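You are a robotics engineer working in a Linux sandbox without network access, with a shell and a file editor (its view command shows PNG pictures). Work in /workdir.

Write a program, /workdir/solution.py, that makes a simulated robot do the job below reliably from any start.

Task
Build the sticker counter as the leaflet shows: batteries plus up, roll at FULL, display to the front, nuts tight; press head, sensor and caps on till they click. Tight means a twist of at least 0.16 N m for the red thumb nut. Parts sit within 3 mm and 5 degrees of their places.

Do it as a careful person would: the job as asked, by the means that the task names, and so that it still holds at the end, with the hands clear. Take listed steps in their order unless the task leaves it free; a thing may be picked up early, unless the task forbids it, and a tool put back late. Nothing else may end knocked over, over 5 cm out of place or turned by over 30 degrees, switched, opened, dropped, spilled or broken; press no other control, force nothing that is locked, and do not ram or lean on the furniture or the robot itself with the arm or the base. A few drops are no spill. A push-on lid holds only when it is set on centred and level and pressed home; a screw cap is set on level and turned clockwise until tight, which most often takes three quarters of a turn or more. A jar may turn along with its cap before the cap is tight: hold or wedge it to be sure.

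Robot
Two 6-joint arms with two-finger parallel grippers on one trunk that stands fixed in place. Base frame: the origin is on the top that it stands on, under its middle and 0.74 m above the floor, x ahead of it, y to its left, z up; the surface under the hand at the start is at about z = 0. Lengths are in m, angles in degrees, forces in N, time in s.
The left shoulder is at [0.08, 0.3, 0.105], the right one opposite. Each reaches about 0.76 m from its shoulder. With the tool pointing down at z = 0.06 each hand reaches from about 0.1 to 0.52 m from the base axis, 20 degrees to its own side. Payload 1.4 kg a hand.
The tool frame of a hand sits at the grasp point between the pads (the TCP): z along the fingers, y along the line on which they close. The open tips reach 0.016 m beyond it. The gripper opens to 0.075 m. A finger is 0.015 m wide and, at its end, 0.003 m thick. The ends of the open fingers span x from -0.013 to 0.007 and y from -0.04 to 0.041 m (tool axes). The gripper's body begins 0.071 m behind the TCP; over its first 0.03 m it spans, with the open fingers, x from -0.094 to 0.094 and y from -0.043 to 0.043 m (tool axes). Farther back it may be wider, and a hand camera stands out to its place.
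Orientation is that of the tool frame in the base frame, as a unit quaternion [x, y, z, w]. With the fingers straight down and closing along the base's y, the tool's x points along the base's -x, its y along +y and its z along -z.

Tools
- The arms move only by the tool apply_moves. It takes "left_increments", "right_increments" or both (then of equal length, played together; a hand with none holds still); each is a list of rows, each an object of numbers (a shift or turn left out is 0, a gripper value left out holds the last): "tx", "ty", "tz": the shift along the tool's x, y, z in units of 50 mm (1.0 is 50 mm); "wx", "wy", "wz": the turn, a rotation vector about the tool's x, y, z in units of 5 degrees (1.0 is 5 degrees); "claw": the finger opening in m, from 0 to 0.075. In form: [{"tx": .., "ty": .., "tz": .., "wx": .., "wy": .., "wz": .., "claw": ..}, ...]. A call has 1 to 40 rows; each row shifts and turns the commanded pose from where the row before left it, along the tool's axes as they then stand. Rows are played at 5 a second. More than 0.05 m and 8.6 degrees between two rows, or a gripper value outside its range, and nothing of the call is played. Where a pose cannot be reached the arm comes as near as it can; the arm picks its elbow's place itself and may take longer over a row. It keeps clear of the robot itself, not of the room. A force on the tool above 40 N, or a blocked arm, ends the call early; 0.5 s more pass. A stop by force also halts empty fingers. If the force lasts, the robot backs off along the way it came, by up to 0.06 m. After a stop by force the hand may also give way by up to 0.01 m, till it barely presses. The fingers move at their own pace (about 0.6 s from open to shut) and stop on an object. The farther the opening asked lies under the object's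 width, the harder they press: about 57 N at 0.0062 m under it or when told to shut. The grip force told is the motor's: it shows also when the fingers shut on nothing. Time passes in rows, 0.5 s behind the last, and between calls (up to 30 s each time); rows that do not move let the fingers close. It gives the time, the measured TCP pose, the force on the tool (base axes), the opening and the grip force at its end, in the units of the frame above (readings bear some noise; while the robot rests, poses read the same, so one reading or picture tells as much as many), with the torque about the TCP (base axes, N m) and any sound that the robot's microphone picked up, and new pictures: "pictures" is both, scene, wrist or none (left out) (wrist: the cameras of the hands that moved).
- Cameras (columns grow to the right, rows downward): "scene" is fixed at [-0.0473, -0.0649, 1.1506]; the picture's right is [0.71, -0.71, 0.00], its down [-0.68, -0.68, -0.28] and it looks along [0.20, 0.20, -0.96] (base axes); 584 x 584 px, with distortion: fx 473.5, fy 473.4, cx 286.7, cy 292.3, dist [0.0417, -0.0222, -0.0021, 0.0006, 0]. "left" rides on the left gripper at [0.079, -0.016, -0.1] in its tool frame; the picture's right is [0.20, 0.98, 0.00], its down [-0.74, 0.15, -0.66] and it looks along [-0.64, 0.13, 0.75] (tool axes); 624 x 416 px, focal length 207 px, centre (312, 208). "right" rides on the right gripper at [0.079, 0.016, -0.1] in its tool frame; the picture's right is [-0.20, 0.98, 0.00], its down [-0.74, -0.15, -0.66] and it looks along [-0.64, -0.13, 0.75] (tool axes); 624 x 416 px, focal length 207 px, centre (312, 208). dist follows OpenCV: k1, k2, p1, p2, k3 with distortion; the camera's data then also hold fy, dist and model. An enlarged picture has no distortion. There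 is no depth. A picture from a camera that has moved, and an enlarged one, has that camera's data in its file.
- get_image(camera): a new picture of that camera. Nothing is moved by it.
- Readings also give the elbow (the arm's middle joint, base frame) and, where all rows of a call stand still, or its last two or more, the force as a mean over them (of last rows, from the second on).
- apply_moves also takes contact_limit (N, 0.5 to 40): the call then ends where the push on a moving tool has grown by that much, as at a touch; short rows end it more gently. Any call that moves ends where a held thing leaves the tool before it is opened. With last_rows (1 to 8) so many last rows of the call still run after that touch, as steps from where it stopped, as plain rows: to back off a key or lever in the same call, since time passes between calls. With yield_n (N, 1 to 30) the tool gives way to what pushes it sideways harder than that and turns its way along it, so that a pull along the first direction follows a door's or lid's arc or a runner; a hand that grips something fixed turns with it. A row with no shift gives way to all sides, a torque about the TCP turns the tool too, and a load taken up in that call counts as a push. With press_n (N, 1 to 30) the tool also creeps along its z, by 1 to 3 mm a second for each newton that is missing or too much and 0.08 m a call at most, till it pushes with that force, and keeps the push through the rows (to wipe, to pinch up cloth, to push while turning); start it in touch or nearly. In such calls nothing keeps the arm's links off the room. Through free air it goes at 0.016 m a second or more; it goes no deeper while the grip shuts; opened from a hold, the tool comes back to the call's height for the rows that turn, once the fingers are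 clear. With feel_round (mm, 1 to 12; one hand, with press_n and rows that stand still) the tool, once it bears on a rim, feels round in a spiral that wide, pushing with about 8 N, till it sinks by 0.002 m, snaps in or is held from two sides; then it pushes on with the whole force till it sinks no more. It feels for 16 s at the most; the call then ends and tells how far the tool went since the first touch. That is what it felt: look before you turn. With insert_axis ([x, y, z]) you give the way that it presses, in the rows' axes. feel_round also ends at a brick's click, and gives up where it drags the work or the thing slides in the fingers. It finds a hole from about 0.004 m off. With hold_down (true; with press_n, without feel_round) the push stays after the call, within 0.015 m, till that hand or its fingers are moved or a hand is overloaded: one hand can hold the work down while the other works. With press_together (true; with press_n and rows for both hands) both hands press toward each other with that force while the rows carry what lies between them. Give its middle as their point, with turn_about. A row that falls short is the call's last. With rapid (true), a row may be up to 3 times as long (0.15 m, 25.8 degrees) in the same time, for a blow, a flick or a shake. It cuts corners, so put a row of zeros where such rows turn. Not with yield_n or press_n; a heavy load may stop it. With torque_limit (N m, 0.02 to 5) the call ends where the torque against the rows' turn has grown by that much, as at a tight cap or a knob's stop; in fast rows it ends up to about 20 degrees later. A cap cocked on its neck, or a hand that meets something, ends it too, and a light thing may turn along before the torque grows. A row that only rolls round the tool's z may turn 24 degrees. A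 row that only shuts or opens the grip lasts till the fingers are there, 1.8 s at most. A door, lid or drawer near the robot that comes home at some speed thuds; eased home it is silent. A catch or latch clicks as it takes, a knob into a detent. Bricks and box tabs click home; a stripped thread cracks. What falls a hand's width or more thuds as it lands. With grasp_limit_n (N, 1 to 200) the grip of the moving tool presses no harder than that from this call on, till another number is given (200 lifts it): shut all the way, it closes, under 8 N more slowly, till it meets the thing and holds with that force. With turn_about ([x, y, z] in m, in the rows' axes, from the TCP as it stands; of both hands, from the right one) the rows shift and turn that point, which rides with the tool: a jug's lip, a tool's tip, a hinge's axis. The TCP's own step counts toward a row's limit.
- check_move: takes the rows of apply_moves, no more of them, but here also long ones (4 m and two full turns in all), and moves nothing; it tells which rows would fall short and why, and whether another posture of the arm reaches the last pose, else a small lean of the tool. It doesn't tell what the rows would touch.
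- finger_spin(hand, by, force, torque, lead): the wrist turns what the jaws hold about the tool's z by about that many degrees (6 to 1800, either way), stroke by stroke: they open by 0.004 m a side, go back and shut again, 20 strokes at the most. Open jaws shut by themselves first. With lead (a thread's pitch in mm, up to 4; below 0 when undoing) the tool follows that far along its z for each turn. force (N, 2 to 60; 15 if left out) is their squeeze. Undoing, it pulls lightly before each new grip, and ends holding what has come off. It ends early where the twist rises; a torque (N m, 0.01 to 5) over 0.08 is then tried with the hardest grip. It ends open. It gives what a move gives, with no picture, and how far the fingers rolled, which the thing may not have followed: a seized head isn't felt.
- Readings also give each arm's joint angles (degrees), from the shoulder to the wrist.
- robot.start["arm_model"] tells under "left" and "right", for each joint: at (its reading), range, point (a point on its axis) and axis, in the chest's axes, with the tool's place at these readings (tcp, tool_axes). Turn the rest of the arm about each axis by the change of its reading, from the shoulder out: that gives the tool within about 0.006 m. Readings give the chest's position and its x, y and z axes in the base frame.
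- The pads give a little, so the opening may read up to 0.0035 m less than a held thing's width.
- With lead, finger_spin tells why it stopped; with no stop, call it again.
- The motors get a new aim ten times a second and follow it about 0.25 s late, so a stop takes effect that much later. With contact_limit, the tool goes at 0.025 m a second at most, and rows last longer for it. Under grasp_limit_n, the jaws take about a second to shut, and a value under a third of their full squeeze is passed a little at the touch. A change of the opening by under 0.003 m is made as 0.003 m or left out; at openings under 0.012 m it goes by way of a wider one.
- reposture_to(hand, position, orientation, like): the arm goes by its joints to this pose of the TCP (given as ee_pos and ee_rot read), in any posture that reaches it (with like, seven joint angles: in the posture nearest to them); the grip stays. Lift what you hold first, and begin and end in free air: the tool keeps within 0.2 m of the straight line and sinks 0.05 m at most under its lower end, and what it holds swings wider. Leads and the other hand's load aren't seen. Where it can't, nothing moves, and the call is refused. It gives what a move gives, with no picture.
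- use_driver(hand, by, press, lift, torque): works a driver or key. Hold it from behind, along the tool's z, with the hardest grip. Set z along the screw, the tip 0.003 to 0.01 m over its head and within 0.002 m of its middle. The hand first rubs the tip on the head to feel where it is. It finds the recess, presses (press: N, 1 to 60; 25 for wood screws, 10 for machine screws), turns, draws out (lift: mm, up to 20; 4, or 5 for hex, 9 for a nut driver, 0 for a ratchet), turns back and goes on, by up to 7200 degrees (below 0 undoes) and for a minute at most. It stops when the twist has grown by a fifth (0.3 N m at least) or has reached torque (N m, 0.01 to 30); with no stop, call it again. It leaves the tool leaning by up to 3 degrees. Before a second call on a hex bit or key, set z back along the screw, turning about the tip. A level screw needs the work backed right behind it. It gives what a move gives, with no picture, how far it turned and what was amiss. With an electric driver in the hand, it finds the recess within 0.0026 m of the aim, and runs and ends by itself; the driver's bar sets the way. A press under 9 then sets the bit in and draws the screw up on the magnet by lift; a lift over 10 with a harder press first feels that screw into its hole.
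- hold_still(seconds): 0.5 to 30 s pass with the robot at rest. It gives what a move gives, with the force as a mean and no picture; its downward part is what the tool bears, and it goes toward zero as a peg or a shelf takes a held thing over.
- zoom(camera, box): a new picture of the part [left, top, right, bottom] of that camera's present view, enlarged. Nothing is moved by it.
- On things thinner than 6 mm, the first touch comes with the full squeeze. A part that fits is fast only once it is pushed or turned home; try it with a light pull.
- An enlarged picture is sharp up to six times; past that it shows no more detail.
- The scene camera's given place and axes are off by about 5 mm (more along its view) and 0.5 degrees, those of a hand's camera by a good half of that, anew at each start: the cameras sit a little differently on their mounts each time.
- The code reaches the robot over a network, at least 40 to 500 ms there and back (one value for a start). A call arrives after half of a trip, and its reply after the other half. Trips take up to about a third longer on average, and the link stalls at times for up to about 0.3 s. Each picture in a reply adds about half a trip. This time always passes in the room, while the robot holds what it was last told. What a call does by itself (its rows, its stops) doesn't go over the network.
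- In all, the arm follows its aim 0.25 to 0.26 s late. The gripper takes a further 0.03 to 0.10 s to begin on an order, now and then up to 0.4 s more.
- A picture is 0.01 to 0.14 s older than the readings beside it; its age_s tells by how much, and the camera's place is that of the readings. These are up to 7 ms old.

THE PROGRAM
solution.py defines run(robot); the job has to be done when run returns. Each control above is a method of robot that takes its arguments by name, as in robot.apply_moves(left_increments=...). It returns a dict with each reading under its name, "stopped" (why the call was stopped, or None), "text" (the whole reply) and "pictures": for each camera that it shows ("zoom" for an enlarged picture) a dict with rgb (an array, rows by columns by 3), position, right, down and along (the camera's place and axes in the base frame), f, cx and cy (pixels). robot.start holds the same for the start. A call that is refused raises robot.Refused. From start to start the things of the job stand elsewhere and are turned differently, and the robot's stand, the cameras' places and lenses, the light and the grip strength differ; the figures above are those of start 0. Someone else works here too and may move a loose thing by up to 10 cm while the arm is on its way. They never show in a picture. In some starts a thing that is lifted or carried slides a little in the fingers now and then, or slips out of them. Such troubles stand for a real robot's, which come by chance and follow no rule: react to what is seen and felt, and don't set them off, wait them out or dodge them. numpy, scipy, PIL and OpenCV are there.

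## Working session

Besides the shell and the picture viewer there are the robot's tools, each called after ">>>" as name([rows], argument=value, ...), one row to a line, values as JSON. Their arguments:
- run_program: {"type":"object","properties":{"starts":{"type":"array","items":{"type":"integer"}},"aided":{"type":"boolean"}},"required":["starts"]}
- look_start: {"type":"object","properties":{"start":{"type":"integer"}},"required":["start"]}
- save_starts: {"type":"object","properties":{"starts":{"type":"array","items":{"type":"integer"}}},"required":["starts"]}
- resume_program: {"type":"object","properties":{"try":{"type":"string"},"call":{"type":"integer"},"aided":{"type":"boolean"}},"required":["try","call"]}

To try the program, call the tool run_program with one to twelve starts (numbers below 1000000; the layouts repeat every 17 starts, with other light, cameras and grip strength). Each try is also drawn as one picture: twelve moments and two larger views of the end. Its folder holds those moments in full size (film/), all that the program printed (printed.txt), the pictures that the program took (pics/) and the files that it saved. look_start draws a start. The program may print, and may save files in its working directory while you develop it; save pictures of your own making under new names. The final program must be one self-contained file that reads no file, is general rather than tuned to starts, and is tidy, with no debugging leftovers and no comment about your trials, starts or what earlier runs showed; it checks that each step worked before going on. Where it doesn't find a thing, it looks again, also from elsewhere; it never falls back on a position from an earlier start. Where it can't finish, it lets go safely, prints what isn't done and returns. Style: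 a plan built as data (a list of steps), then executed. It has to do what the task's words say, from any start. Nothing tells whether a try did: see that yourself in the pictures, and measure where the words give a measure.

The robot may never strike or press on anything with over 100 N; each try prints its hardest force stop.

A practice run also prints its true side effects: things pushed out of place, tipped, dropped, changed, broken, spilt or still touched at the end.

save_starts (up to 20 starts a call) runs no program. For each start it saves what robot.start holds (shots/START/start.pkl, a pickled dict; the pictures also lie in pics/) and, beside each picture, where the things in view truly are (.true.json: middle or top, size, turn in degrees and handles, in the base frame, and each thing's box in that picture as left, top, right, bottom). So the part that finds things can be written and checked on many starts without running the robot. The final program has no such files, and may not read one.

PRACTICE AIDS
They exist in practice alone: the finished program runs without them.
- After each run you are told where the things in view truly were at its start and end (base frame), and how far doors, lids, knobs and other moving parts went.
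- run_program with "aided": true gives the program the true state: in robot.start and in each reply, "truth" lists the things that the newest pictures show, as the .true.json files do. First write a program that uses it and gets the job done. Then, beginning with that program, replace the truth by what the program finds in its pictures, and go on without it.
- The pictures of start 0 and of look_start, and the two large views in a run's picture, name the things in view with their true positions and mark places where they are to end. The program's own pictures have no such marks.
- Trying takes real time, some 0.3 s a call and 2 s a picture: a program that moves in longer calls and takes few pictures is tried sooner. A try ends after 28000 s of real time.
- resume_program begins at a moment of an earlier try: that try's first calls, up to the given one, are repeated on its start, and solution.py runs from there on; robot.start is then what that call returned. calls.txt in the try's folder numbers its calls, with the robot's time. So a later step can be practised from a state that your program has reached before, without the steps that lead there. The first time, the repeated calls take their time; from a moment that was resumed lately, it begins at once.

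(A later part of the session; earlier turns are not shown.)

```bash
cd /workdir; cat src/g_arm.py src/h_world.py
```

```text
# ---------------------------------------------------------------- the arms

ROW_NAMES = ("wx", "wy", "wz", "tx", "ty", "tz")
ROW_UNITS = np.repeat([5 * DEG, 50 * MM], 3)
STIFFNESS = 2300.0  # N/m, of the arm against a push from below
PLAY = 18 * MM      # how much wider than a part the fingers come to it
RELEASE = 10 * MM   # and how much wider they leave it, or come to one that is hemmed in


class Setback(Exception):
    """A step did not go as meant."""


class Awkward(Setback):
    """An arm can't do it the way that was planned; nothing has been disturbed."""


class DeadEnd(Setback):
    """A part is not found, or no way to take it."""


class PartMoved(Setback):
    """A part is not seen where it stood."""


class BaseMoved(Setback):
    """The base is not seen where it stood."""


def line(start, end, step):
    """Poses from start to end that lie at most step (and 7 degrees) apart."""
    turn, shift = untwist(inv(start) @ end)[:3], end[:3, 3] - start[:3, 3]
    n = int(max(norm(shift) / step, norm(turn) / (7 * DEG))) + 1
    return [shifted(start @ pose(rot(turn * k / n)), shift * k / n) for k in range(1, n + 1)]


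class Arm:
    """An arm with its gripper and camera.  It reads and aims in its own measure; all else is true."""

    def __init__(self, robot, side):
        self.robot, self.side, self.load, self.sounds = robot, side, None, ""
        self.take(robot.start)
        self.aim = self.read
        self.shut, self.way_in = False, self.read[:3, 3]
        self.lens, self.white = View(robot.start["pictures"][side]), None
        self.kinematics = Kinematics(side, inv(self.read) @ self.lens.T)

    def call(self, control, **arguments):
        try:
            reply = getattr(self.robot, control)(**arguments)
        except self.robot.Refused as refusal:
            raise Setback(f"the robot refused: {refusal}") from None
        self.sounds += reply.get("heard") or ""
        if reply.get('heard'): note('    heard', reply['heard'])
        return reply

    def take(self, reply):
        side = self.side
        self.read = pose(Rotation.from_quat(reply[f"{side}_ee_rot"]).as_matrix(), reply[f"{side}_ee_pos"])
        self.width, self.force = reply[f"{side}_width"], np.array(reply[f"{side}_ft_force"])
        self.twist = reply[f"{side}_moment"][2]
        self.stopped, self.short = reply.get("stopped") or "", "out of reach" in reply.get("text", "")

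    def holds(self):
        return self.load is not None and abs(self.width - self.load.width) < 4 * MM and "left the tool" not in self.stopped

    @property
    def T(self):
        return self.kinematics.true(self.read)

    def aim_for(self, T):
        return forward(self.side, self.kinematics.joints_for(T))

    def play(self, aims, claw=None, rest=0, **options):
        """Moves through the aims and then rests for some rows; tells whether it got through."""
        steps = [untwist(inv(a) @ b) for a, b in zip([self.aim, *aims], aims)] + [np.zeros(6)] * rest
        if not np.isfinite(steps).all():
            raise Setback("a pose is out of reach")
        rows = [dict(zip(ROW_NAMES, (step / ROW_UNITS).tolist())) for step in steps]
        if claw is not None:
            rows[0]["claw"], self.shut = float(np.clip(claw, 0, 0.075)), claw <= 0
        for k in range(0, len(rows), 40):
            self.take(self.call("apply_moves", **{f"{self.side}_increments": rows[k:k + 40]}, **options))
            if self.stopped:
                break
        start, self.aim = self.aim, [self.aim, *aims][-1]
        if "row's line" in self.stopped:
            way = unit((self.aim - start)[:3, 3])
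            self.aim = shifted(self.aim, way * (way @ (self.read - self.aim)[:3, 3]))
        elif self.stopped or "press_n" in options:
            self.aim = shifted(self.read, -UP * self.force[2] / STIFFNESS)
            note('   ', self.side, {k: v for k, v in options.items() if k != 'insert_axis'}, self.stopped, 'F', self.force)
        if self.load is not None and not self.holds():
            raise Setback(f"the {self.load.kind} slipped out of the fingers")
        return not self.stopped

    def follow(self, joints, step, **options):
        """Moves freely through a close run of joint angles."""
        aims, poses = [self.aim], forward(self.side, joints)
        for T, after in itertools.zip_longest(poses, poses[1:]):
            if after is None or len(line(aims[-1], after, step)) > 1:
                aims += line(aims[-1], T, step)
        done = self.play(aims[1:], **options)
        self.recentre()
        return done

    def recentre(self):
        """In free air the hand rests near its aim; that keeps track of the aim."""
        lag = untwist(inv(self.aim) @ self.read)
        self.aim = self.aim @ twist(lag * (1 if norm(lag[3:]) > 4 * MM else 0.3))

    def move(self, goal, step=0.012, **options):
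        """Moves along a straight line."""
        done = self.play([self.aim_for(T) for T in line(self.kinematics.true(self.aim), goal, step)], **options)
        if done:
            self.recentre()
        return done

    def shift(self, by, step=0.012, **options):
        """Moves on from the present aim."""
        start = self.kinematics.true(self.aim)
        return self.play([self.aim_for(T) for T in line(start, shifted(start, by), step)], **options)

    def settle(self, place, within, tries=6):
        """Nudges the hand against the joints' friction till it stands at place."""
        gain, last = 0.8, np.zeros(3)
        for _ in range(tries):
            miss = (place - self.T[:3, 3]) * [1, 1, 0.4]
            if norm(miss) < within:
                break
            gain *= 0.5 if miss @ last < -0.5 * last @ last else 1
            self.shift(gain * miss)
            last = miss
        note('   settled', _, (place - self.T[:3, 3]) / MM, 'bias', (self.aim - self.read)[:3, 3] / MM)

    def press(self, force, rows=8, **options):
        """Pushes straight down."""
        down = self.aim_for(shifted(self.T, -0.01 * UP))[:3, 3] - self.read[:3, 3]
        self.play([], rest=rows, press_n=force, insert_axis=(unit(down) @ self.aim[:3, :3]).tolist(), **options)

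    def rub(self, place, radius):
        """Circles round a place, bearing lightly on what the hand stands on, and ends with no push to the side."""
        centre = shifted(self.kinematics.true(self.aim), (place - self.T[:3, 3]) * [1, 1, 0] - 1.5 * MM * UP)
        self.play([self.aim_for(shifted(centre, radius * way)) for way in circle(10)[np.arange(11) % 10]])
        self.shift((self.read - self.aim)[:3, 3] * [1, 1, 0])

    def wring(self, aims, twist):
        """Turns clockwise aim by aim, and never back, till the twist that it reads at rest is so great."""
        for aim in aims:
            self.play([aim])
            if self.twist > twist:
                return True
        return False

    def ease(self):
        """Takes the push off what the hand stands on."""
        for _ in range(3):
            if self.force[2] > 3:
                self.shift(UP * (self.force[2] - 1) / STIFFNESS)

    def grip(self, width, **options):
        self.play([], claw=width, rest=3, **options)

    def back_out(self):
        """Goes straight up to the height at which the hand came in, letting go of all but its load."""
        if not self.holds():
            width, self.load = max(self.width, self.load.width if self.load else 0), None
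            if self.shut:
                self.grip(width + RELEASE)
        way = self.way_in - self.T[:3, 3]
        if norm(way[:2]) < 0.04 and way[2] > 3 * MM:
            self.shift(way[2] * UP, 0.005, contact_limit=15)
            self.recentre()

    def picture(self, around=None):
        """A view of the hand's camera: the whole one, or one enlarged around some points."""
        if around is None:
            reply = self.call("get_image", camera=self.side)
        else:
            uv, whole = self.lens.pixels(put(inv(self.T @ self.kinematics.mount), around)), self.lens.size
            size = whole * np.clip((np.ptp(uv, axis=0) / whole).max(), 1 / 6, 0.95)
            corner = np.clip((uv.min(0) + uv.max(0) - size) / 2, 0, whole - size)
            reply = self.call("zoom", camera=self.side, box=np.r_[corner, corner + size].astype(int).tolist())
        view = View(next(iter(reply["pictures"].values())))
        view.arm, view.read, view.T = self, self.read, self.T @ self.kinematics.mount
        view.screens, view.enlarged = [(hand_screen(self.width), inv(self.kinematics.mount))], around is not None
        return view

# ---------------------------------------------------------------- what is known of the table

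LEVELS = np.arange(0, 0.42, 0.01)
FAR = 0.04  # distances beyond this are all the same
OWN_GROUND = (MAP[..., 0] < 0.14) & (abs(MAP[..., 1]) < 0.42)


class Thing:
    """The base or a part.  While held it has a grip (its pose in the tool), once fitted a seat (on the base)."""

    def __init__(self, kind, T, score=1.0):
        self.kind, self.T, self.score = kind, T, score
        self.grip = self.stance = self.width = self.seat = None
        self.clicked = False
        self.model = BASE if kind == "base" else KINDS[kind].model
        self.radius, self.height = (0.16, 0.1) if kind == "base" else (KINDS[kind].radius * MM, KINDS[kind].height * MM)

    def box(self, margin):
        """The corners of a box around it."""
        r = self.radius + margin
        return put(self.T, grid([-r, r], [-r, r], [0, self.height]))

    def points(self):
        """Points all over it, in its own frame."""
        ticks = np.linspace(-self.radius, self.radius, 3 + 2 * int(self.radius / 0.008))
        X = grid(ticks, ticks, np.linspace(0, self.height, 4))
        return X[distance_to(self.model, X) < 2 * MM]


def distance_to(model, X):
    return np.min([piece.distance(X) for piece in model if piece.planes is not None], 0)


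class World:
    """The base and the parts, and maps of the table.

    bare: where it bears nothing but things of the kit; clutter: where small things of other kinds stand;
    roof: how high anything but the kit can reach;
    seen and empty: how well it was seen lately, and where nothing at all stood on it then.
    """

    def __init__(self):
        self.base, self.parts = None, []
        self.awkward = []  # poses of the tool in which a grasp failed
        self.bare, self.clutter = np.zeros((2, *MAP.shape[:2]), bool)
        self.roof = np.full(self.bare.shape, LEVELS[-1], np.float32)
        self.broad = self.top = self.room = self.seen = self.empty = None
        self.start_afresh()

    def start_afresh(self):
        self.seen, self.empty = np.zeros(self.bare.shape, np.float32), np.zeros(self.bare.shape, bool)

    def things(self, but=()):
        return [t for t in [self.base, *self.parts] if t is not None and t.grip is None and t not in but]

    def screens(self, but=()):
        return [(t.model, t.T) for t in self.things(but)]

    def loose(self, kind=None):
        return [t for t in self.parts if t.seat is None and t.grip is None and kind in (None, t.kind)]

    def assembly(self):
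        """The model of the base with all that is fitted to it."""
        return BASE + [Shifted(piece, part.seat[:3, 3]) for part in self.parts if part.seat is not None for piece in part.model]

    def move_base(self, T):
        self.base.T = upright(*T[:2, 3], 0, heading(T))
        for part in self.parts:
            if part.seat is not None:
                part.T = self.base.T @ part.seat

    def footprints(self, margin, z=0.003):
        """A map of where the known things are at the height z."""
        X, taken = MAP + z * UP, np.zeros(self.bare.shape, bool)
        for thing in self.things():
            near = cv2.circle(np.uint8(0 * taken), np.ravel(cell_of(thing.T[:3, 3]))[::-1].tolist(),
                              int((thing.radius + thing.height + margin) / CELL), 1, -1) > 0
            taken[near] |= distance_to(thing.model, put(inv(thing.T), X[near])) < margin
        return taken

    def admits(self, kind, T):
        """Whether a part can rest at T: on something, in nothing, and not where a fitted one of its kind is seen."""
        middle, level = middle_of(kind, T), underside(kind, T)
        under = np.r_[middle[:2], level - 0.002] + circle(8) * 0.005
        borne = level < 0.01 or (np.min([distance_to(model, put(inv(P), under)) for model, P in self.screens()], 0) < 0.003).all()
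        room = min(distance_to(model, put(inv(P), middle)) for model, P in [(STAND, np.eye(4)), *self.screens()])
        twin = any(part.kind == kind and part.seat is not None and norm(middle_of(kind, part.T) - middle) < part.radius + 0.02
                   for part in self.parts)
        return borne and room > 0.002 and not twin and not self.clutter[cell_of(middle)]

    def in_sight(self, eye):
        """Points of the table that are surely not hidden from an eye by anything but the kit."""
        X = square(0.25, 0.006) + eye * [1, 1, 0]
        sure = reach_to(X) < 0.39
        if self.top is not None:
            rays = X[:, None] + (eye - X)[:, None] * np.linspace(0, 0.6, 10)[:, None]
            sure |= (self.top[cell_of(rays)] <= rays[..., 2]).all(1) & opened(self.bare, 0.02)[cell_of(X)]
        return X[sure]

    def learn(self, views):
        """Notes where the views show bare table; the air that they see it through is empty."""
        for view in views:
            like, weight = level_maps(view, ground(view, self.in_sight(view.T[:3, 3])), 0)
            through = (cv2.blur(like, (3, 3)) > 0.6) & (weight > 0.03)
            self.bare, self.empty, self.seen = self.bare | through, self.empty | through, np.maximum(self.seen, weight)
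            through = cv2.erode(np.uint8(through), disc(CELL))
            foot = (view.T[1::-1, 3] - [MAP_Y[0], MAP_X[0]]) / CELL
            for z in LEVELS[LEVELS < 0.6 * view.T[2, 3]]:
                k = 1 - z / view.T[2, 3]
                free = cv2.warpAffine(through, np.c_[k * np.eye(2), (1 - k) * foot], self.bare.shape[::-1]) > 0
                self.roof[free] = np.minimum(self.roof[free], z)

    def chart(self):
        """Works out how far each point is from what is not of the kit.  Broad things may rise steeply away from the robot."""
        free = self.bare | self.footprints(0.012) | OWN_GROUND
        self.broad = fixtures(free)
        odd = opened(~(free | self.footprints(0.03)), 0.005)
        depth = np.ones(odd.shape) * self.broad
        for i in range(1, len(MAP_X)):
            depth[i] = self.broad[i] * (depth[i - 1] + CELL)
        self.top = np.minimum(self.roof, np.where(self.broad, 0.025 + 1.9 * depth, 0.065 * odd))
        sideways = [cv2.distanceTransform(np.uint8(self.top[::2, ::2] <= z), cv2.DIST_L2, 5).clip(0, 99) * 2 * CELL - CELL
                    for z in LEVELS]
        self.room = np.array([np.min([np.hypot(sideways[j].clip(0, FAR), max(LEVELS[k] - LEVELS[j] - 0.005, 0))
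                                      for j in range(max(k - 4, 0), k + 1)], 0) for k in range(len(LEVELS))], np.float32)

    def confirm(self):
        """Takes the ground under and behind the known things as bare."""
        self.bare |= self.footprints(0.012) | (self.footprints(0.03) & ~self.broad)

    def unexplained(self):
        """A map of where something stood lately that is neither a known thing nor a fixture."""
        stand = OWN_GROUND & ((MAP[..., 0] < 0.06) | (distance_to(STAND, MAP) < 0.015) | (reach_to(MAP) < 0.075))
        known = self.empty | self.broad | grown(self.clutter, 0.005) | stand | self.footprints(0.012)
        return opened(~known & (self.seen > 0.05), 0.003)

    def clearance(self, X, but=(), more=()):
        """How far the points X are from the room, the robot's stand, the things and more (model, pose) pairs."""
        shape, X = X.shape[:-1], X.reshape(-1, 3)
        x, y, z = X.T.copy()
        if self.room is None:
            gap = np.minimum(z - 0.1, FAR)
        else:
            index = [z / LEVELS[1], (x - MAP_X[0]) / (2 * CELL), (y - MAP_Y[0]) / (2 * CELL)]
            gap = map_coordinates(self.room, index, order=1, mode="nearest").astype(float)
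        for model, T in [(STAND, np.eye(4)), *self.screens(but), *more]:
            reach = reach_of(model) + FAR
            near = np.flatnonzero((abs(x - T[0, 3]) < reach) & (abs(y - T[1, 3]) < reach) & (z < T[2, 3] + reach))
            if len(near):
                gap[near] = np.minimum(gap[near], distance_to(model, put(inv(T), X[near])))
        return gap.reshape(shape)
```

```bash
cd /workdir; cat src/i_plan.py
```

```text
# ---------------------------------------------------------------- planning routes and grasps

PINCH = np.array([0, 0, 10 * MM])  # where in the tool a part's axis passes
LEANS = np.array([0, 5, 10, 15, 20, 27, 35, 41, 47, 53, 59, -7, -15, -25, -31, -35, -42]) * DEG
YAWS = np.arange(-180, 180, 15) * DEG
PARK = (0.22, 0.31, 0.17, 0, 10)  # where the left hand waits (x, y, z in m, heading and lean in degrees)


def look_pose(side, x, y, z, yaw, lean):
    """A pose of the left hand, mirrored for the right one."""
    return pose(tool_rot(SIDE[side] * yaw * DEG, lean * DEG), (x, SIDE[side] * y, z))


def arm_clearance(world, arm, q, X, but=(), idle=None, low=0.0):
    """How near the wrist and the tool's points X come to anything in each posture q; the fingertips may go lower by low.
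    The other hand is at the pose idle, or else parked."""
    if idle is None:
        idle = look_pose("left" if arm.side == "right" else "right", *PARK)
    frames = arm.kinematics.frames(q)
    P = np.concatenate([put_each(frames[-1] @ arm.kinematics.turn, X), put_each(frames[3], WRIST)], -2)
    over_table = P[..., 2] + np.r_[low * (X[:, 2] > -0.03), np.zeros(len(WRIST))]
    return np.minimum(np.minimum(world.clearance(P, but, [(IDLE_HAND, idle)]), over_table).min(-1), body_gap(arm.side, q))


def can_stand(world, arm, T, gap):
    q = arm.kinematics.joints_for(T)
    return joint_margin(q) > 0 and arm_clearance(world, arm, q, hand_points(0)) > gap


def ways_out(kinematics, q):
    """Postures by which an arm can leave the posture q: raised at the shoulder, or moved up and outward."""
    T = kinematics.pose_at(q)
    out = unit((T[:3, 3] - shoulder(kinematics.side)) * [1, 1, 0])
    moved = [kinematics.joints_for(shifted(T, up * UP + far * out)) for up, far in ((0.08, 0), (0.05, 0.07), (0.12, 0.1))]
    return [q - [0, by * DEG, 0, 0, 0, 0] for by in (0, 6, 12, 20, 30)] + [to if joint_margin(to) > 0 else q for to in moved]


def detours(kinematics, start, end):
    """Series of postures that an arm can pass between two, the plainest first."""
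    leave, come = ways_out(kinematics, start), ways_out(kinematics, end)
    folded = np.r_[(start[0] + end[0]) / 2, np.array([-15, 105, 65, 0, 0]) * DEG]
    for middle in ([], [folded]):
        for a, b in ((0, 0), (1, 1), (2, 2), (0, 2), (2, 0), (3, 3), (1, 3), (3, 1), (4, 4), (5, 5), (6, 2), (2, 6), (6, 6), (7, 7)):
            yield [leave[a], *middle, come[b]]
    dice = np.random.default_rng(0)
    for a, b in dice.integers(len(leave), size=(150, 2)):
        middle = leave[a] + dice.random(6) * (come[b] - leave[a]) + dice.normal(0, 10 * DEG, 6)
        if joint_margin(middle) > 0:
            yield [leave[a], middle, come[b]]


def route(world, arm, goal, width, idle):
    """Joint angles that lead the hand and its load to the goal, clear of all things."""
    start, end = arm.kinematics.joints_for(arm.T), arm.kinematics.joints_for(goal)
    X = np.r_[hand_points(max(width, arm.width)), put(arm.load.grip, arm.load.points()) if arm.load else np.zeros((0, 3))]
    best = (np.inf, 1, None)
    for k, stops in enumerate(detours(arm.kinematics, start, end) if joint_margin(end) > 0 else ()):
        legs = [np.linspace(p, q, 1 + int(np.ceil(abs(q - p).max() / (2 * DEG))))[1:] for p, q in zip([start, *stops], [*stops, end])]
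        joints = np.concatenate([[start], *legs])
        gone = np.r_[0, np.cumsum(norm(np.diff(forward(arm.side, joints)[:, :3, 3], axis=0)))]
        for stride in (5, 1):
            some = np.r_[0:len(joints) - 1:stride, -1]
            gap = arm_clearance(world, arm, joints[some], X, idle=idle)
            need = np.minimum(0.025, np.minimum(gap[0] + 0.2 * gone, gap[-1] + 0.2 * (gone[-1] - gone)) - 0.002)[some]
            danger = max(min(gap[0], gap[-1], 0.005) - gap.min() - 0.002, 0)
            lack = (need - gap).max() + 0.1 * (danger > 0) + danger
            if lack >= best[0]:
                break
        else:
            best = (lack, danger, joints)
        if best[0] <= 0.0001 * k:
            break
    note('   route', k, 'short %.1f ends %.1f %.1f' % (best[0] / MM, gap[0] / MM, gap[-1] / MM))
    if best[1] > 0:
        world.awkward.append(goal)
        raise Awkward("there is no clear way")
    return best[2]


def tool_at(kind, T, spin, lean):
    """The pose of the tool that holds a part at T; spin and lean are its heading and its lean as the part has them."""
    R, (across, along) = tool_rot(spin, lean), abs(np.array([np.sin(lean), np.cos(lean)]))
    height = min(GRASPS[kind].tip + 6 * along + 6.3 * across, KINDS[kind].height - 2 * across**2)
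    tool = T @ pose(R, (height if np.cos(lean) > 0 else KINDS[kind].height - height) * MM * UP - R @ PINCH)
    return shifted(tool, max(underside(kind, T) + 2 * MM - put(tool, FINGERTIPS)[:, 2].min(), 0) * UP)


def stance_costs(world, arm, poses, rise, width, but, least=1.5 * MM):
    """The cost of working at each tool pose and on the way up from it; infinite where that can't be done."""
    heights, X = np.linspace(0, rise, 2 + int(rise / 0.035)), hand_points(width)
    q = arm.kinematics.joints_for(np.stack([shifted(poses, height * UP) for height in heights], 1))
    margin, gap = joint_margin(q).min(1), np.zeros(len(poses))
    able = (margin > 2 * DEG) & (put_each(poses, X)[..., 2].min(1) > 0)
    if able.any():
        gap[able] = arm_clearance(world, arm, q[able], X, but, low=FAR).min(1)
    cost = (3 * ((0.014 - gap).clip(0) / 0.01) ** 2 + ((10 * DEG - margin).clip(0) / (7 * DEG)) ** 2
            + ((q[:, 0, 2] - 137 * DEG).clip(0) / (3 * DEG)) ** 2 + (q[:, 0, 4] / (35 * DEG)) ** 2 + (q[:, 0, 5] / (160 * DEG)) ** 2
            + sum(6 * np.exp(-(((poses - T)[:, :2] / [0.5, 0.5, 0.5, 0.03]) ** 2).sum((1, 2))) for T in world.awkward))
    return np.where(able & (gap > least), cost, np.inf)


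def width_of(kind, face):
    widths = GRASPS[kind].widths
    return widths[face % len(widths)] * MM


def lift_of(kind, T):
    """How far the hand goes straight down to a part at T, and up again; from the base, the part has to clear the spindles."""
    if not stands(T):
        return 0.04 + underside(kind, T) / 2
    return max((KINDS[kind].height - GRASPS[kind].tip + 15) * MM, 0.035, (0.108 - T[2, 3]) * (T[2, 3] > 0.012))


def slack_of(kind, T):
    """How far askew a part may be put down and still fall into the pose T."""
    half = half_size(kind)
    return min(0.6 * np.arctan2(half[1], half[2]), 20 * DEG) if abs(T[2, 2]) > 0.5 else 20 * DEG


# A way to hold a part at the pose rest: the arm's number, the face of the part that the hand heads for and the hand's
# lean; slack: by how much the lean of the grip in which the part comes may differ; width: the part's between the
# fingers; opening: that of the fingers round it; tool: the tool's pose on the part.
STANCE = np.dtype([("cost", float), ("arm", int), ("face", int), ("lean", float), ("slack", float), ("width", float),
                   ("opening", float), ("rest", float, (4, 4)), ("tool", float, (4, 4))])


def stances(world, arms, part, T, rise=None):
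    """The good ways to hold a part that rests at T or, with a rise, is fitted there: the best for each arm, face and lean."""
    kind, up, found = part.kind, T[2, :3], []
    if kind in BOXES:
        choices = [(face, [face * np.pi / 2]) for face in range(4)]
    else:
        choices = [(0, YAWS)] if abs(up[2]) > 0.97 else [(0, [np.arctan2(up[1], up[0]) + turn]) for turn in (0, np.pi)]
    for face, spins in choices:
        ahead, across, _ = up @ rot(UP * spins[0])
        if abs(across) > 0.25:
            continue
        leans = LEANS if rise is None else LEANS[abs(LEANS) < 48 * DEG]
        own_leans = wrap(leans - np.arctan2(ahead * (len(spins) == 1), up[2]))
        poses = np.array([[tool_at(kind, T, spin, lean) for spin in spins] for lean in own_leans])
        width, slack = width_of(kind, face), slack_of(kind, T) if rise is None else 0
        opening = min(width + (PLAY if rise is None else RELEASE), 0.075)
        for a, arm in enumerate(arms):
            costs = stance_costs(world, arm, np.concatenate(poses), rise or lift_of(kind, T), opening, [part]).reshape(len(leans), -1)
            costs += (leans[:, None] / (50 * DEG if rise is None else 12 * DEG)) ** 2
            found += [(cost.min(), a, face, lean, slack, width, opening, T, inv(T) @ tools[cost.argmin()])
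                      for cost, lean, tools in zip(costs, own_leans, poses) if np.isfinite(cost.min())]
    return np.array(found, STANCE).view(np.recarray)


def cramped_stances(world, arms, part):
    """Ways to get hold of a part that is hemmed in, the best first: by any two sides, near its top, also off its middle."""
    kind, T, found = part.kind, part.T, []
    middle, top = middle_of(kind, T), extent(kind, T, UP)
    any_way = kind not in BOXES and abs(T[2, 2]) > 0.9
    axis = T[:3, 2 if abs(T[2, 2]) < 0.5 else 0]
    for yaw in YAWS if any_way else np.arctan2(axis[1], axis[0]) + np.arange(4) * np.pi / 2:
        ahead, across = rot(UP * yaw).T[:2]
        width = width_of(kind, 0) if any_way else 2 * extent(kind, T, across)
        flank = kind not in BOXES and abs(ahead @ T[:3, 2]) > 0.7
        slide = 0.6 * extent(kind, T, ahead) * (flank or kind in BOXES)
        pinch = middle + UP * max(min(3 * MM, top) if flank else top - 4 * MM, 8 * MM - top)
        choices = grid(np.unique([-slide, 0, slide]), np.array([0, 15, 30, 45, -15, -30]) * DEG)
        poses = np.array([pose(tool_rot(yaw, lean), pinch + by * ahead - tool_rot(yaw, lean) @ PINCH) for by, lean in choices])
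        for a, arm in enumerate(arms if width < 0.068 else ()):
            costs = stance_costs(world, arm, poses, lift_of(kind, T), width + RELEASE, [part], -2 * MM)
            costs += ((choices / [0.03, 50 * DEG]) ** 2).sum(1)
            if np.isfinite(costs.min()):
                found.append((costs.min(), a, -1, 0, 0, width, width + RELEASE, T, inv(T) @ poses[costs.argmin()]))
    return np.array(sorted(found, key=lambda stance: stance[0]), STANCE).view(np.recarray)


def joined(lists):
    return np.concatenate([np.zeros(0, STANCE), *lists]).view(np.recarray)


Carry = namedtuple("Carry", "cost start end")


def best_carry(starts, ends):
    if not len(starts) or not len(ends):
        return Carry(np.inf, None, None)
    askew = abs(wrap(starts.lean[:, None] - ends.lean)) / (ends.slack + 2 * DEG)
    fits = (starts.arm[:, None] == ends.arm) & (starts.face[:, None] == ends.face) & (askew <= 1)
    cost = np.where(fits, starts.cost[:, None] + ends.cost + 3 * askew, np.inf)
    i, j = np.unravel_index(cost.argmin(), cost.shape)
    return Carry(cost[i, j], starts[i], ends[j])


def free_spots(world, part, goal, count):
    """Roomy places on the table that the arm nearest to the part and the one nearest to its goal reach well."""
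    X = grid(np.arange(0.1, 0.56, 0.01), np.arange(-0.6, 0.6, 0.01), [0.008])
    radius = part.radius if stands(part.T) else max(half_size(part.kind))
    around = X[:, None] + np.r_[circle(12) * (radius + 0.005), circle(6) * radius / 2]
    room = world.clearance(around, [part]).min(1)
    merit = np.where((room > 0.012) & world.bare[cell_of(around)].all(1), room, -np.inf)
    for end, easy in ((part.T, 0.42), (goal, 0.36)):
        out = norm((X - shoulder("left" if end[1, 3] > 0 else "right"))[:, :2])
        merit -= 0.25 * ((out - easy).clip(0) + (0.22 - out).clip(0)) + 0.01 * norm(X - end[:3, 3])
    for _ in range(count):
        spot = X[merit.argmax()]
        if np.isfinite(merit.max()):
            yield spot * [1, 1, 0]
        merit[norm(X - spot) < 0.05] = -np.inf


def halts(world, arms, part, goal, tipped):
    """The stances at places on the table where a part can be put down on its way: standing or, if tipped, lying too."""
    poses = [T for k, spot in enumerate(free_spots(world, part, goal, 6))
             for way in rests(part.kind, spot, 30, 5 * (tipped and k < 2 and part.kind not in DISCS)) for T in way if T[2, 2] > -0.5]
    return [halt for halt in (stances(world, arms, part, T) for T in poses) if len(halt)]


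def carry_aside(world, arms, part, start):
    """The carry that takes a part to a free spot as it lies."""
    poses = np.array([settled(part.kind, upright(0, 0, 0, yaw) @ start.rest, spot)
                      for spot in free_spots(world, part, world.base.T, 4) for yaw in YAWS[::2]])
    if not len(poses):
        return Carry(np.inf, None, None)
    costs = stance_costs(world, arms[start.arm], poses @ start.tool, lift_of(part.kind, poses[0]), start.opening, [part])
    end = joined([[start]])[0]
    end.rest, end.slack = poses[costs.argmin()], 20 * DEG
    return Carry(start.cost + costs.min(), start, end)


def plan_carry(world, arms, part, goal, rise):
    """The first carry of the best series that takes a part to its goal, however it lies."""
    ways = [part.T]
    if part.kind in TUBES and not stands(part.T):
        ways.append(overturned(part.kind, part.T))
    starts, last = joined(stances(world, arms, part, T) for T in ways), stances(world, arms, part, goal, rise)
    best = best_carry(starts, last)
    note('   direct %.1f' % best.cost, len(starts), len(last))
    for tipped in (False, True)[:1 + (not stands(part.T))]:
        if best.cost > (30 if tipped else 6) and len(starts) and len(last):
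            stops, ends = halts(world, arms, part, goal, tipped), last
            for _ in range(1 + (not stands(part.T)) + tipped):
                onward = [halt.copy() for halt in stops]
                for halt in onward:
                    halt.cost += 3 + best_carry(halt, ends).cost
                ends = joined([last] + [halt[np.isfinite(halt.cost)] for halt in onward])
            best = best_carry(starts, ends)
    if np.isinf(best.cost) and len(last):
        aside = [carry_aside(world, arms, part, start) for start in cramped_stances(world, arms, part)[:4]]
        best = min([best, *aside], key=lambda carry: carry.cost)
    if np.isinf(best.cost):
        raise DeadEnd(f"no hand can bring the {part.kind} to its place")
    note('   chosen %.1f' % best.cost, *[f'{arms[s.arm].side} f{s.face} {heading(s.rest @ s.tool) / DEG:.0f} {s.lean / DEG:.0f}' for s in best[1:]], best.end.rest[:3, 3] / MM, best.end.rest[:3, 2])
    return best


def plan_unload(world, arms, arm):
    """The stance in which a held part is best put down, which may be where it was picked up."""
    part, origin = arm.load, arm.load.stance.rest
    back = [stances(world, arms, part, origin)] if underside(part.kind, origin) < 0.01 and world.bare[cell_of(origin[:3, 3])] else []
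    held = joined([[part.stance]])
    held.lean = np.arctan2(-part.grip[0, 2], -part.grip[2, 2])
    for tipped in (False, True) if part.stance.face >= 0 else ():
        ends = joined(back + halts(world, arms, part, world.base.T, tipped))
        ends.cost += 15 * norm(ends.rest[:, :2, 3] - arm.T[:2, 3])
        best = best_carry(held, ends)
        if np.isfinite(best.cost):
            return best.end
    aside = carry_aside(world, arms, part, part.stance)
    if np.isinf(aside.cost):
        raise Setback(f"there is no place to put the {part.kind} down")
    return aside.end


def plan_strokes(world, arms, nut, T):
    """The arm and the lean that turn a nut at T farthest in one go, and the headings on the way, clockwise."""
    runs = []
    for arm, lean in itertools.product(arms, LEANS[:8]):
        out = T[:3, 3] - shoulder(arm.side)
        yaws = np.arctan2(out[1], out[0]) - heading(T) + np.arange(112, -113, -8) * DEG
        poses = np.array([tool_at("nut", T, yaw, lean) for yaw in yaws])
        able = stance_costs(world, arm, poses, 0.03, width_of("nut", 0) + RELEASE, [nut]) < 6
        runs += [(arm, lean, yaws[list(run)]) for ok, run in itertools.groupby(range(len(yaws)), lambda k: able[k]) if ok]
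    runs = [run for run in runs if len(run[2]) > 4]
    if not runs:
        raise Setback("no hand can turn the nut")
    return max(runs, key=lambda run: np.ptp(run[2]) * (1 - run[1]))


def viewpoint(world, arms, place, radius, along=None):
    """An arm and a tool pose that give a good look at a place, if asked along a given direction or against it."""
    best = (np.inf, None, None)
    choices = grid(YAWS, np.array([0, 15, 30]) * DEG, [-0.03, 0.03, 0.09, 0.16], [0.11, 0.15, 0.19])
    poses = np.array([pose(tool_rot(yaw, lean), place * [1, 1, 0] + rot(UP * yaw) @ [-back, 0, z]) for yaw, lean, back, z in choices])
    for arm in (arm for arm in arms if arm.load is None):
        eyes, q = poses @ arm.kinematics.mount, arm.kinematics.joints_for(poses)
        sight = place - eyes[:, :3, 3]
        X = put_each(np.linalg.inv(eyes), np.r_[[place], place + radius * grid(*[[-1, 1]] * 3)])
        shown = arm.lens.inside(arm.lens.pixels(X), 10)
        able = shown[:, 0] & (X[:, 0, 1] < 0.02 * X[:, 0, 2]) & (joint_margin(q) > 4 * DEG)
        if able.any():
            rays = place - np.linspace(0.04, 0.12, 9)[:, None] * unit(sight)[:, None]
            cost = norm(sight) / 0.04 + (sight[:, :2] ** 2).sum(1) / sight[:, 2] ** 2 + 6 * (~shown).mean(1)
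            cost += 4 * (world.clearance(rays).min(1) < 0.003) + (0 if along is None else 12 * (1 - abs(unit(sight) @ along)))
            able[able] = arm_clearance(world, arm, q[able], hand_points(0)) > 0.025
            k = np.where(able, cost, np.inf).argmin()
            if able[k] and cost[k] < best[0]:
                best = (cost[k], arm, poses[k])
    return best[1:]
```

```bash
cd /workdir; cat src/j_eyes.py
```

```text
# ---------------------------------------------------------------- looking round

# Where the left hand looks from (x, y, z in m, heading and lean in degrees); the right one mirrors it.
LOOKS = [(0.26, 0.30, 0.16, 75, 0), (0.245, 0.31, 0.15, 110, 0), (0.30, 0.30, 0.155, 20, 0), (0.40, 0.29, 0.16, 15, 15),
         (0.38, 0.17, 0.155, -15, 15), (0.27, 0.24, 0.16, -35, 0), (0.26, 0.07, 0.16, -55, 8), (0.22, 0.20, 0.16, -95, 0)]
FIND_ORDER = ("platter", "flange", "roll", "head", "sensor", "nut", "battery", "core", "bush", "cap", "roller")
LIKELY, SURE = 0.33, 0.62  # scores of a part seen from afar
SHELVES = (0.02, 0.036, 0.073)  # where on the base a part can land: on the plate, a platter or a flange


def display_evidence(head, view):
    """Above 0 if the view shows the head's display on its -y face, below 0 if on the other."""
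    eye = put(inv(head.T), view.T[:3, 3])
    side = np.sign(eye[1])
    tones = []
    for low, high in ((42, 54), (8, 28)):
        X = put(head.T, grid(np.linspace(-17, 17, 12), [15.5 * side], np.linspace(low, high, 5)) * MM)
        X = X[view.shows(X)]
        if len(X) < 25:
            return 0.0
        colour = np.log(view.sample(view.project(X)[None])[0] + 4)
        tones.append(np.median(colour[:, 1] - colour[:, 2]))
    sight = eye - [0, 0.0155 * side, 0.048]
    pixels = 0.02 * view.f / norm(sight) * abs(unit(sight)[1])
    note('   display', view.arm.side, side, '%.2f px %.0f' % (tones[0] - tones[1], pixels))
    return -side * np.clip((tones[0] - tones[1] - 0.1) / 0.08, -1, 1) * np.clip((pixels - 4) / 10, 0, 2)


class Eyes:
    """Moves the hands about and keeps the world up to date with what their cameras see."""

    def __init__(self, robot):
        self.arms = [Arm(robot, side) for side in SIDE]
        self.world = World()
        self.leads, self.mistaken, self.last_seen = {}, [], {}
        self.upset = False  # whether the part that is sought may have fallen over

    def travel(self, arm, goal, width=None):
        """Takes a hand to a pose; the other one first gets out of the way."""
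        other = next(a for a in self.arms if a is not arm)
        for mover, idle, to, claw in ((other, arm, look_pose(other.side, *PARK), 0.0), (arm, other, goal, width)):
            if mover is arm or norm(mover.T[:3, 3] - to[:3, 3]) > 0.03:
                joints = route(self.world, mover, to, claw or 0.0, idle.T)
                mover.way_in = to[:3, 3]
                if not mover.follow(joints, 0.025 if mover.load else 0.04, claw=claw):
                    raise Setback(f"the {mover.side} arm was stopped on its way")

    def picture(self, arm, around=None):
        view = arm.picture(around)
        view.white = table_colour(view, self.world.screens(), arm.white)
        return view

    def sweep(self):
        """Whole views of the empty hands from all the lookouts that are clear."""
        views = []
        for arm, look in itertools.product(self.arms, LOOKS):
            T = look_pose(arm.side, *look)
            if arm.load is None and can_stand(self.world, arm, T, 0.012):
                self.travel(arm, T, 0.0)
                views.append(self.picture(arm))
        return views

    def find_mounts(self):
        """Measures where each camera sits on its hand."""
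        for arm in self.arms:
            best = (0, arm.kinematics.mount)
            for look in (LOOKS[2], LOOKS[5], LOOKS[0], LOOKS[7]):
                self.travel(arm, look_pose(arm.side, *look), 0.075)
                view = arm.picture(put(arm.T, grid([0.0], [-0.056, 0.056], [-0.03, 0.025])))
                view.screens = []
                best = max(best, (fit_mount(arm.kinematics, view, arm.width), arm.kinematics.mount), key=lambda b: b[0])
                note('   mount', arm.side, '%.2f' % best[0], (arm.kinematics.mount - arm.kinematics.told_mount)[:3, 3] / MM)
                if best[0] > 0.8:
                    break
            arm.kinematics.mount = best[1]

    def calibrate(self, views):
        """Finds the base, and with it as the landmark how the arms' readings err."""
        guess = guess_base(views)
        near = [view for view in views if len(outline(BASE, guess, view).X) > 60]
        ways = [(T, [search_base(view, T) for view in near]) for T in (guess, guess @ upright(0, 0, 0, np.pi))]
        T, fits = max(ways, key=lambda way: sum(fit.support * fit.count for fit in way[1]))
        base = Thing("base", T)
        for _ in range(3):
            sightings = [sighting(view.arm.kinematics, view, base, fit, spread(0.1, 0.2))
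                         for view, fit in zip(near, fits) if fit.support > 0.5 and fit.count > 50]
            if len({s.kinematics for s in sightings}) < 2:
                raise Setback("the base was not seen with both hands")
            misses = adjust(sightings, 8)
            for view in views:
                view.T = view.arm.kinematics.camera(view)
            near, fits = views, [fit_edges(BASE, base.T, [view], spread(2, 10), (8, 4, 2, 1)) for view in views]
        note('   base', base.T[:2, 3] / MM, heading(base.T) / DEG, ''.join(s.kinematics.side[0] for s in sightings), misses.round())
        self.world.base = base
        for arm in self.arms:
            own = [view for view in views if view.arm is arm]
            arm.white = np.median([table_colour(view, self.world.screens()) for view in own], 0)
            for view in own:
                view.white = table_colour(view, self.world.screens(), arm.white)

    def survey(self):
        """Measures the arms and finds the base and the parts."""
        self.world, self.mistaken = World(), []
        self.find_mounts()
        views = self.sweep()
        self.calibrate(views)
        self.world.learn(views)
        if self.take_stock(views, FIND_ORDER, 10):
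            self.world.clutter = self.world.unexplained() & ~self.world.bare

    def find_base(self):
        """Looks all round for a base that has been moved."""
        world, views = self.world, self.sweep()
        guess = guess_base(views)
        fits = [fit_edges(world.assembly(), T, views, spread([0.3, 0.3, 4], [20, 20, 2]), (16, 8, 4, 2, 1))
                for T in (world.base.T, guess, guess @ upright(0, 0, 0, np.pi))]
        fit = max(fits, key=lambda fit: fit.support)
        note('   find base', [round(f.support, 2) for f in fits], fit.T[:3, 3] / MM, heading(fit.T) / DEG)
        if fit.support < 0.3:
            raise Setback("the base was not found")
        world.move_base(fit.T)
        world.learn(views)
        world.chart()

    def missing(self, kinds):
        return [kind for kind in kinds for _ in range(KINDS[kind].count - sum(p.kind == kind for p in self.world.parts))]

    def chance(self, level):
        """A map of how likely a part that is not known yet rests at a level."""
        world = self.world
        chance = (reach_to(MAP) < 0.7) & (MAP[..., 0] > 0) & ~world.clutter & ~world.footprints(0.003, level + 0.004)
        return chance * (opened(world.footprints(0.002, level - 0.002), 0.012) if level
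                         else np.where(grown(~world.broad, 0.005), 1, 0.3))

    def detect(self, kinds, views, newest, place=None):
        """Adds the missing parts that the newest views suggest, or that are near a place, if all the views bear it out."""
        world, falls = self.world, 3 * self.upset
        for kind, wanted in Counter(self.missing(kinds)).items():
            guesses = self.leads.pop(kind, [])
            if place is not None:
                guesses.append(appraise(kind, rests(kind, place, 10, falls), newest[-1:], world.screens(), 0.03))
            for level in (0.0, *SHELVES)[:4 if self.upset else 1]:
                chance = self.chance(level)
                for tipped in (False, True)[:1 + self.upset] if newest and chance.any() else ():
                    for k, spot in enumerate(proposals(kind, newest, world.unexplained(), chance, level, tipped)):
                        if k > 2 * wanted and sum(guess.score > SURE for guess in guesses) >= wanted:
                            break
                        guesses.append(appraise(kind, rests(kind, spot, 10, falls * tipped)[tipped:], views, world.screens()))
            for guess in sorted((guess for guess in guesses if guess.score > LIKELY), key=lambda guess: -guess.score):
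                middle = middle_of(kind, guess.T)
                if kind not in self.missing(kinds):
                    self.leads.setdefault(kind, []).append(guess)
                elif world.admits(kind, guess.T) and not any(kind == k and norm(middle - p) < 0.018 for k, p in self.mistaken):
                    world.parts.append(Thing(kind, guess.T, guess.score * (0.5 if self.upset else 1)))
                    note('   found', kind, middle / MM, guess.T[:3, 2], '%.2f' % guess.score)
        world.chart()

    def look_at(self, place, radius, along=None):
        """A whole and an enlarged view of a place from near by; none if no hand gets there."""
        arm, T = viewpoint(self.world, self.arms, place, radius / 2, along)
        note('   look at', place / MM, arm and arm.side)
        if arm is None:
            return []
        self.travel(arm, T, 0.0)
        views = [self.picture(arm), self.picture(arm, place + radius * grid(*[[-0.8, 0.8]] * 3))]
        self.world.learn(views[:1])
        return views

    def inspect(self, part):
        """Takes a close look at a doubtful part, at a fallen one from two sides, and forgets it if it isn't there."""
        world, kind, middle = self.world, part.kind, middle_of(part.kind, part.T)
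        views, T, along, fallen = [], part.T, None, self.upset or not stands(part.T)
        for _ in range(1 + fallen):
            views += self.look_at(middle_of(kind, T), max(part.radius, part.height / 3) + 0.035, along)
            place = np.r_[middle_of(kind, T)[:2], round(underside(kind, T), 3)]
            score, support, T = appraise(kind, [[T], *rests(kind, place, 10, 5 * fallen)], views[1::2], world.screens([part]), 0.015)
            note('   inspect', kind, middle / MM, '%.2f -> %.2f sup %.2f' % (part.score, score, support), (middle_of(kind, T) - middle) / MM, T[:3, 2])
            for view in views[-1:]: dev.show(view, [(part.model, T)])
            there = (score > 0.4 and support > 0.5) if fallen else (score > 0.5 or (score > 0.2 and support > 0.5))
            if not there:
                break
            along = unit(np.cross(UP, middle - views[0].T[:3, 3]))
        world.parts.remove(part)
        if there and world.admits(kind, T):
            part.T, part.score = T, 1.0
            world.parts.append(part)
            if fallen and kind not in TUBES + DISCS:
                self.find_ends(part, views[1::2])
        else:
            self.mistaken.append((kind, middle))
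        return views

    def take_stock(self, views, kinds, looks):
        """Finds the parts of some kinds in the views and, if need be, by so many more looks at what is unexplained or unseen."""
        world, newest, place = self.world, views, None
        untried = (reach_to(MAP) < 0.66) & (reach_to(MAP) > 0.08) & (MAP[..., 0] > 0.05)
        self.leads = {}
        world.chart()
        while looks >= 0:
            self.detect(kinds, views, newest, place)
            doubtful = [part for part in world.loose() if part.score < SURE]
            newest, place, looks = [view for part in doubtful for view in self.inspect(part)], None, looks - (0.5 if doubtful else 1)
            views = views + newest
            if not self.missing(kinds):
                break
            if not doubtful and looks >= 0:
                while not newest and untried.any():
                    unseen = (0.1 + (~world.bare & grown(world.bare, 0.025))) * (1.02 - world.seen) ** 2 * np.where(world.broad, 0.1, 1)
                    interest = (cv2.GaussianBlur(0.1 * unseen, (0, 0), 0.015 / CELL)
                                + cv2.GaussianBlur(np.float32(world.unexplained()), (0, 0), 0.005 / CELL) * (0.8 - reach_to(MAP)))
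                    place = MAP[np.unravel_index((interest * untried).argmax(), interest.shape)]
                    untried &= norm(MAP - place) > 0.05
                    newest = self.look_at(place + 0.02 * UP, 0.07)
                views, looks = views + newest, looks if newest else -1
        world.chart()
        world.confirm()
        for head in world.loose("head") if "head" in kinds else ():
            self.find_display(head, views)
        return not self.missing(kinds)

    def search(self, kind):
        """Looks for a part that has gone astray: round the place where it was last, then everywhere."""
        self.world.start_afresh()
        self.mistaken = []
        views = [view for along in (None, *np.eye(3)[:2]) if kind in self.last_seen
                 for view in self.look_at(self.last_seen[kind] * [1, 1, 0] + 0.02 * UP, 0.11, along)]
        if not (views and self.take_stock(views, [kind], 1)):
            more, self.upset = self.sweep(), kind in self.last_seen
            self.world.learn(more)
            self.take_stock(views + more, [kind], 10)

    def find_ends(self, part, views):
        """Turns the frame of a part that has fallen so that its ends are the right way round."""
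        others = self.world.screens([part])
        evidence = sum(end_evidence(part.kind, part.T, view, others) for view in views)
        if abs(evidence) < 0.15:
            along = None if abs(part.T[2, 2]) > 0.5 else part.T[:3, 2]
            for view in self.look_at(middle_of(part.kind, part.T), max(half_size(part.kind)) + 0.02, along)[1:]:
                evidence += end_evidence(part.kind, part.T, view, others)
        if evidence < -0.05 * part.T[2, 2]:
            part.T = overturned(part.kind, part.T)

    def find_display(self, head, views):
        """Turns the frame of a standing head so that its display is on the -y face."""
        if not stands(head.T):
            return
        evidence = sum(display_evidence(head, view) for view in views)
        if abs(evidence) < 1:
            evidence += sum(display_evidence(head, view) for view in self.look_at(put(head.T, UP * 0.04), 0.05, head.T[:3, 1]))
        if evidence < 0:
            head.T = head.T @ upright(0, 0, 0, np.pi)
        note('   head', head.T[:2, 3] / MM, heading(head.T) / DEG, 'evidence %.1f' % evidence)
```

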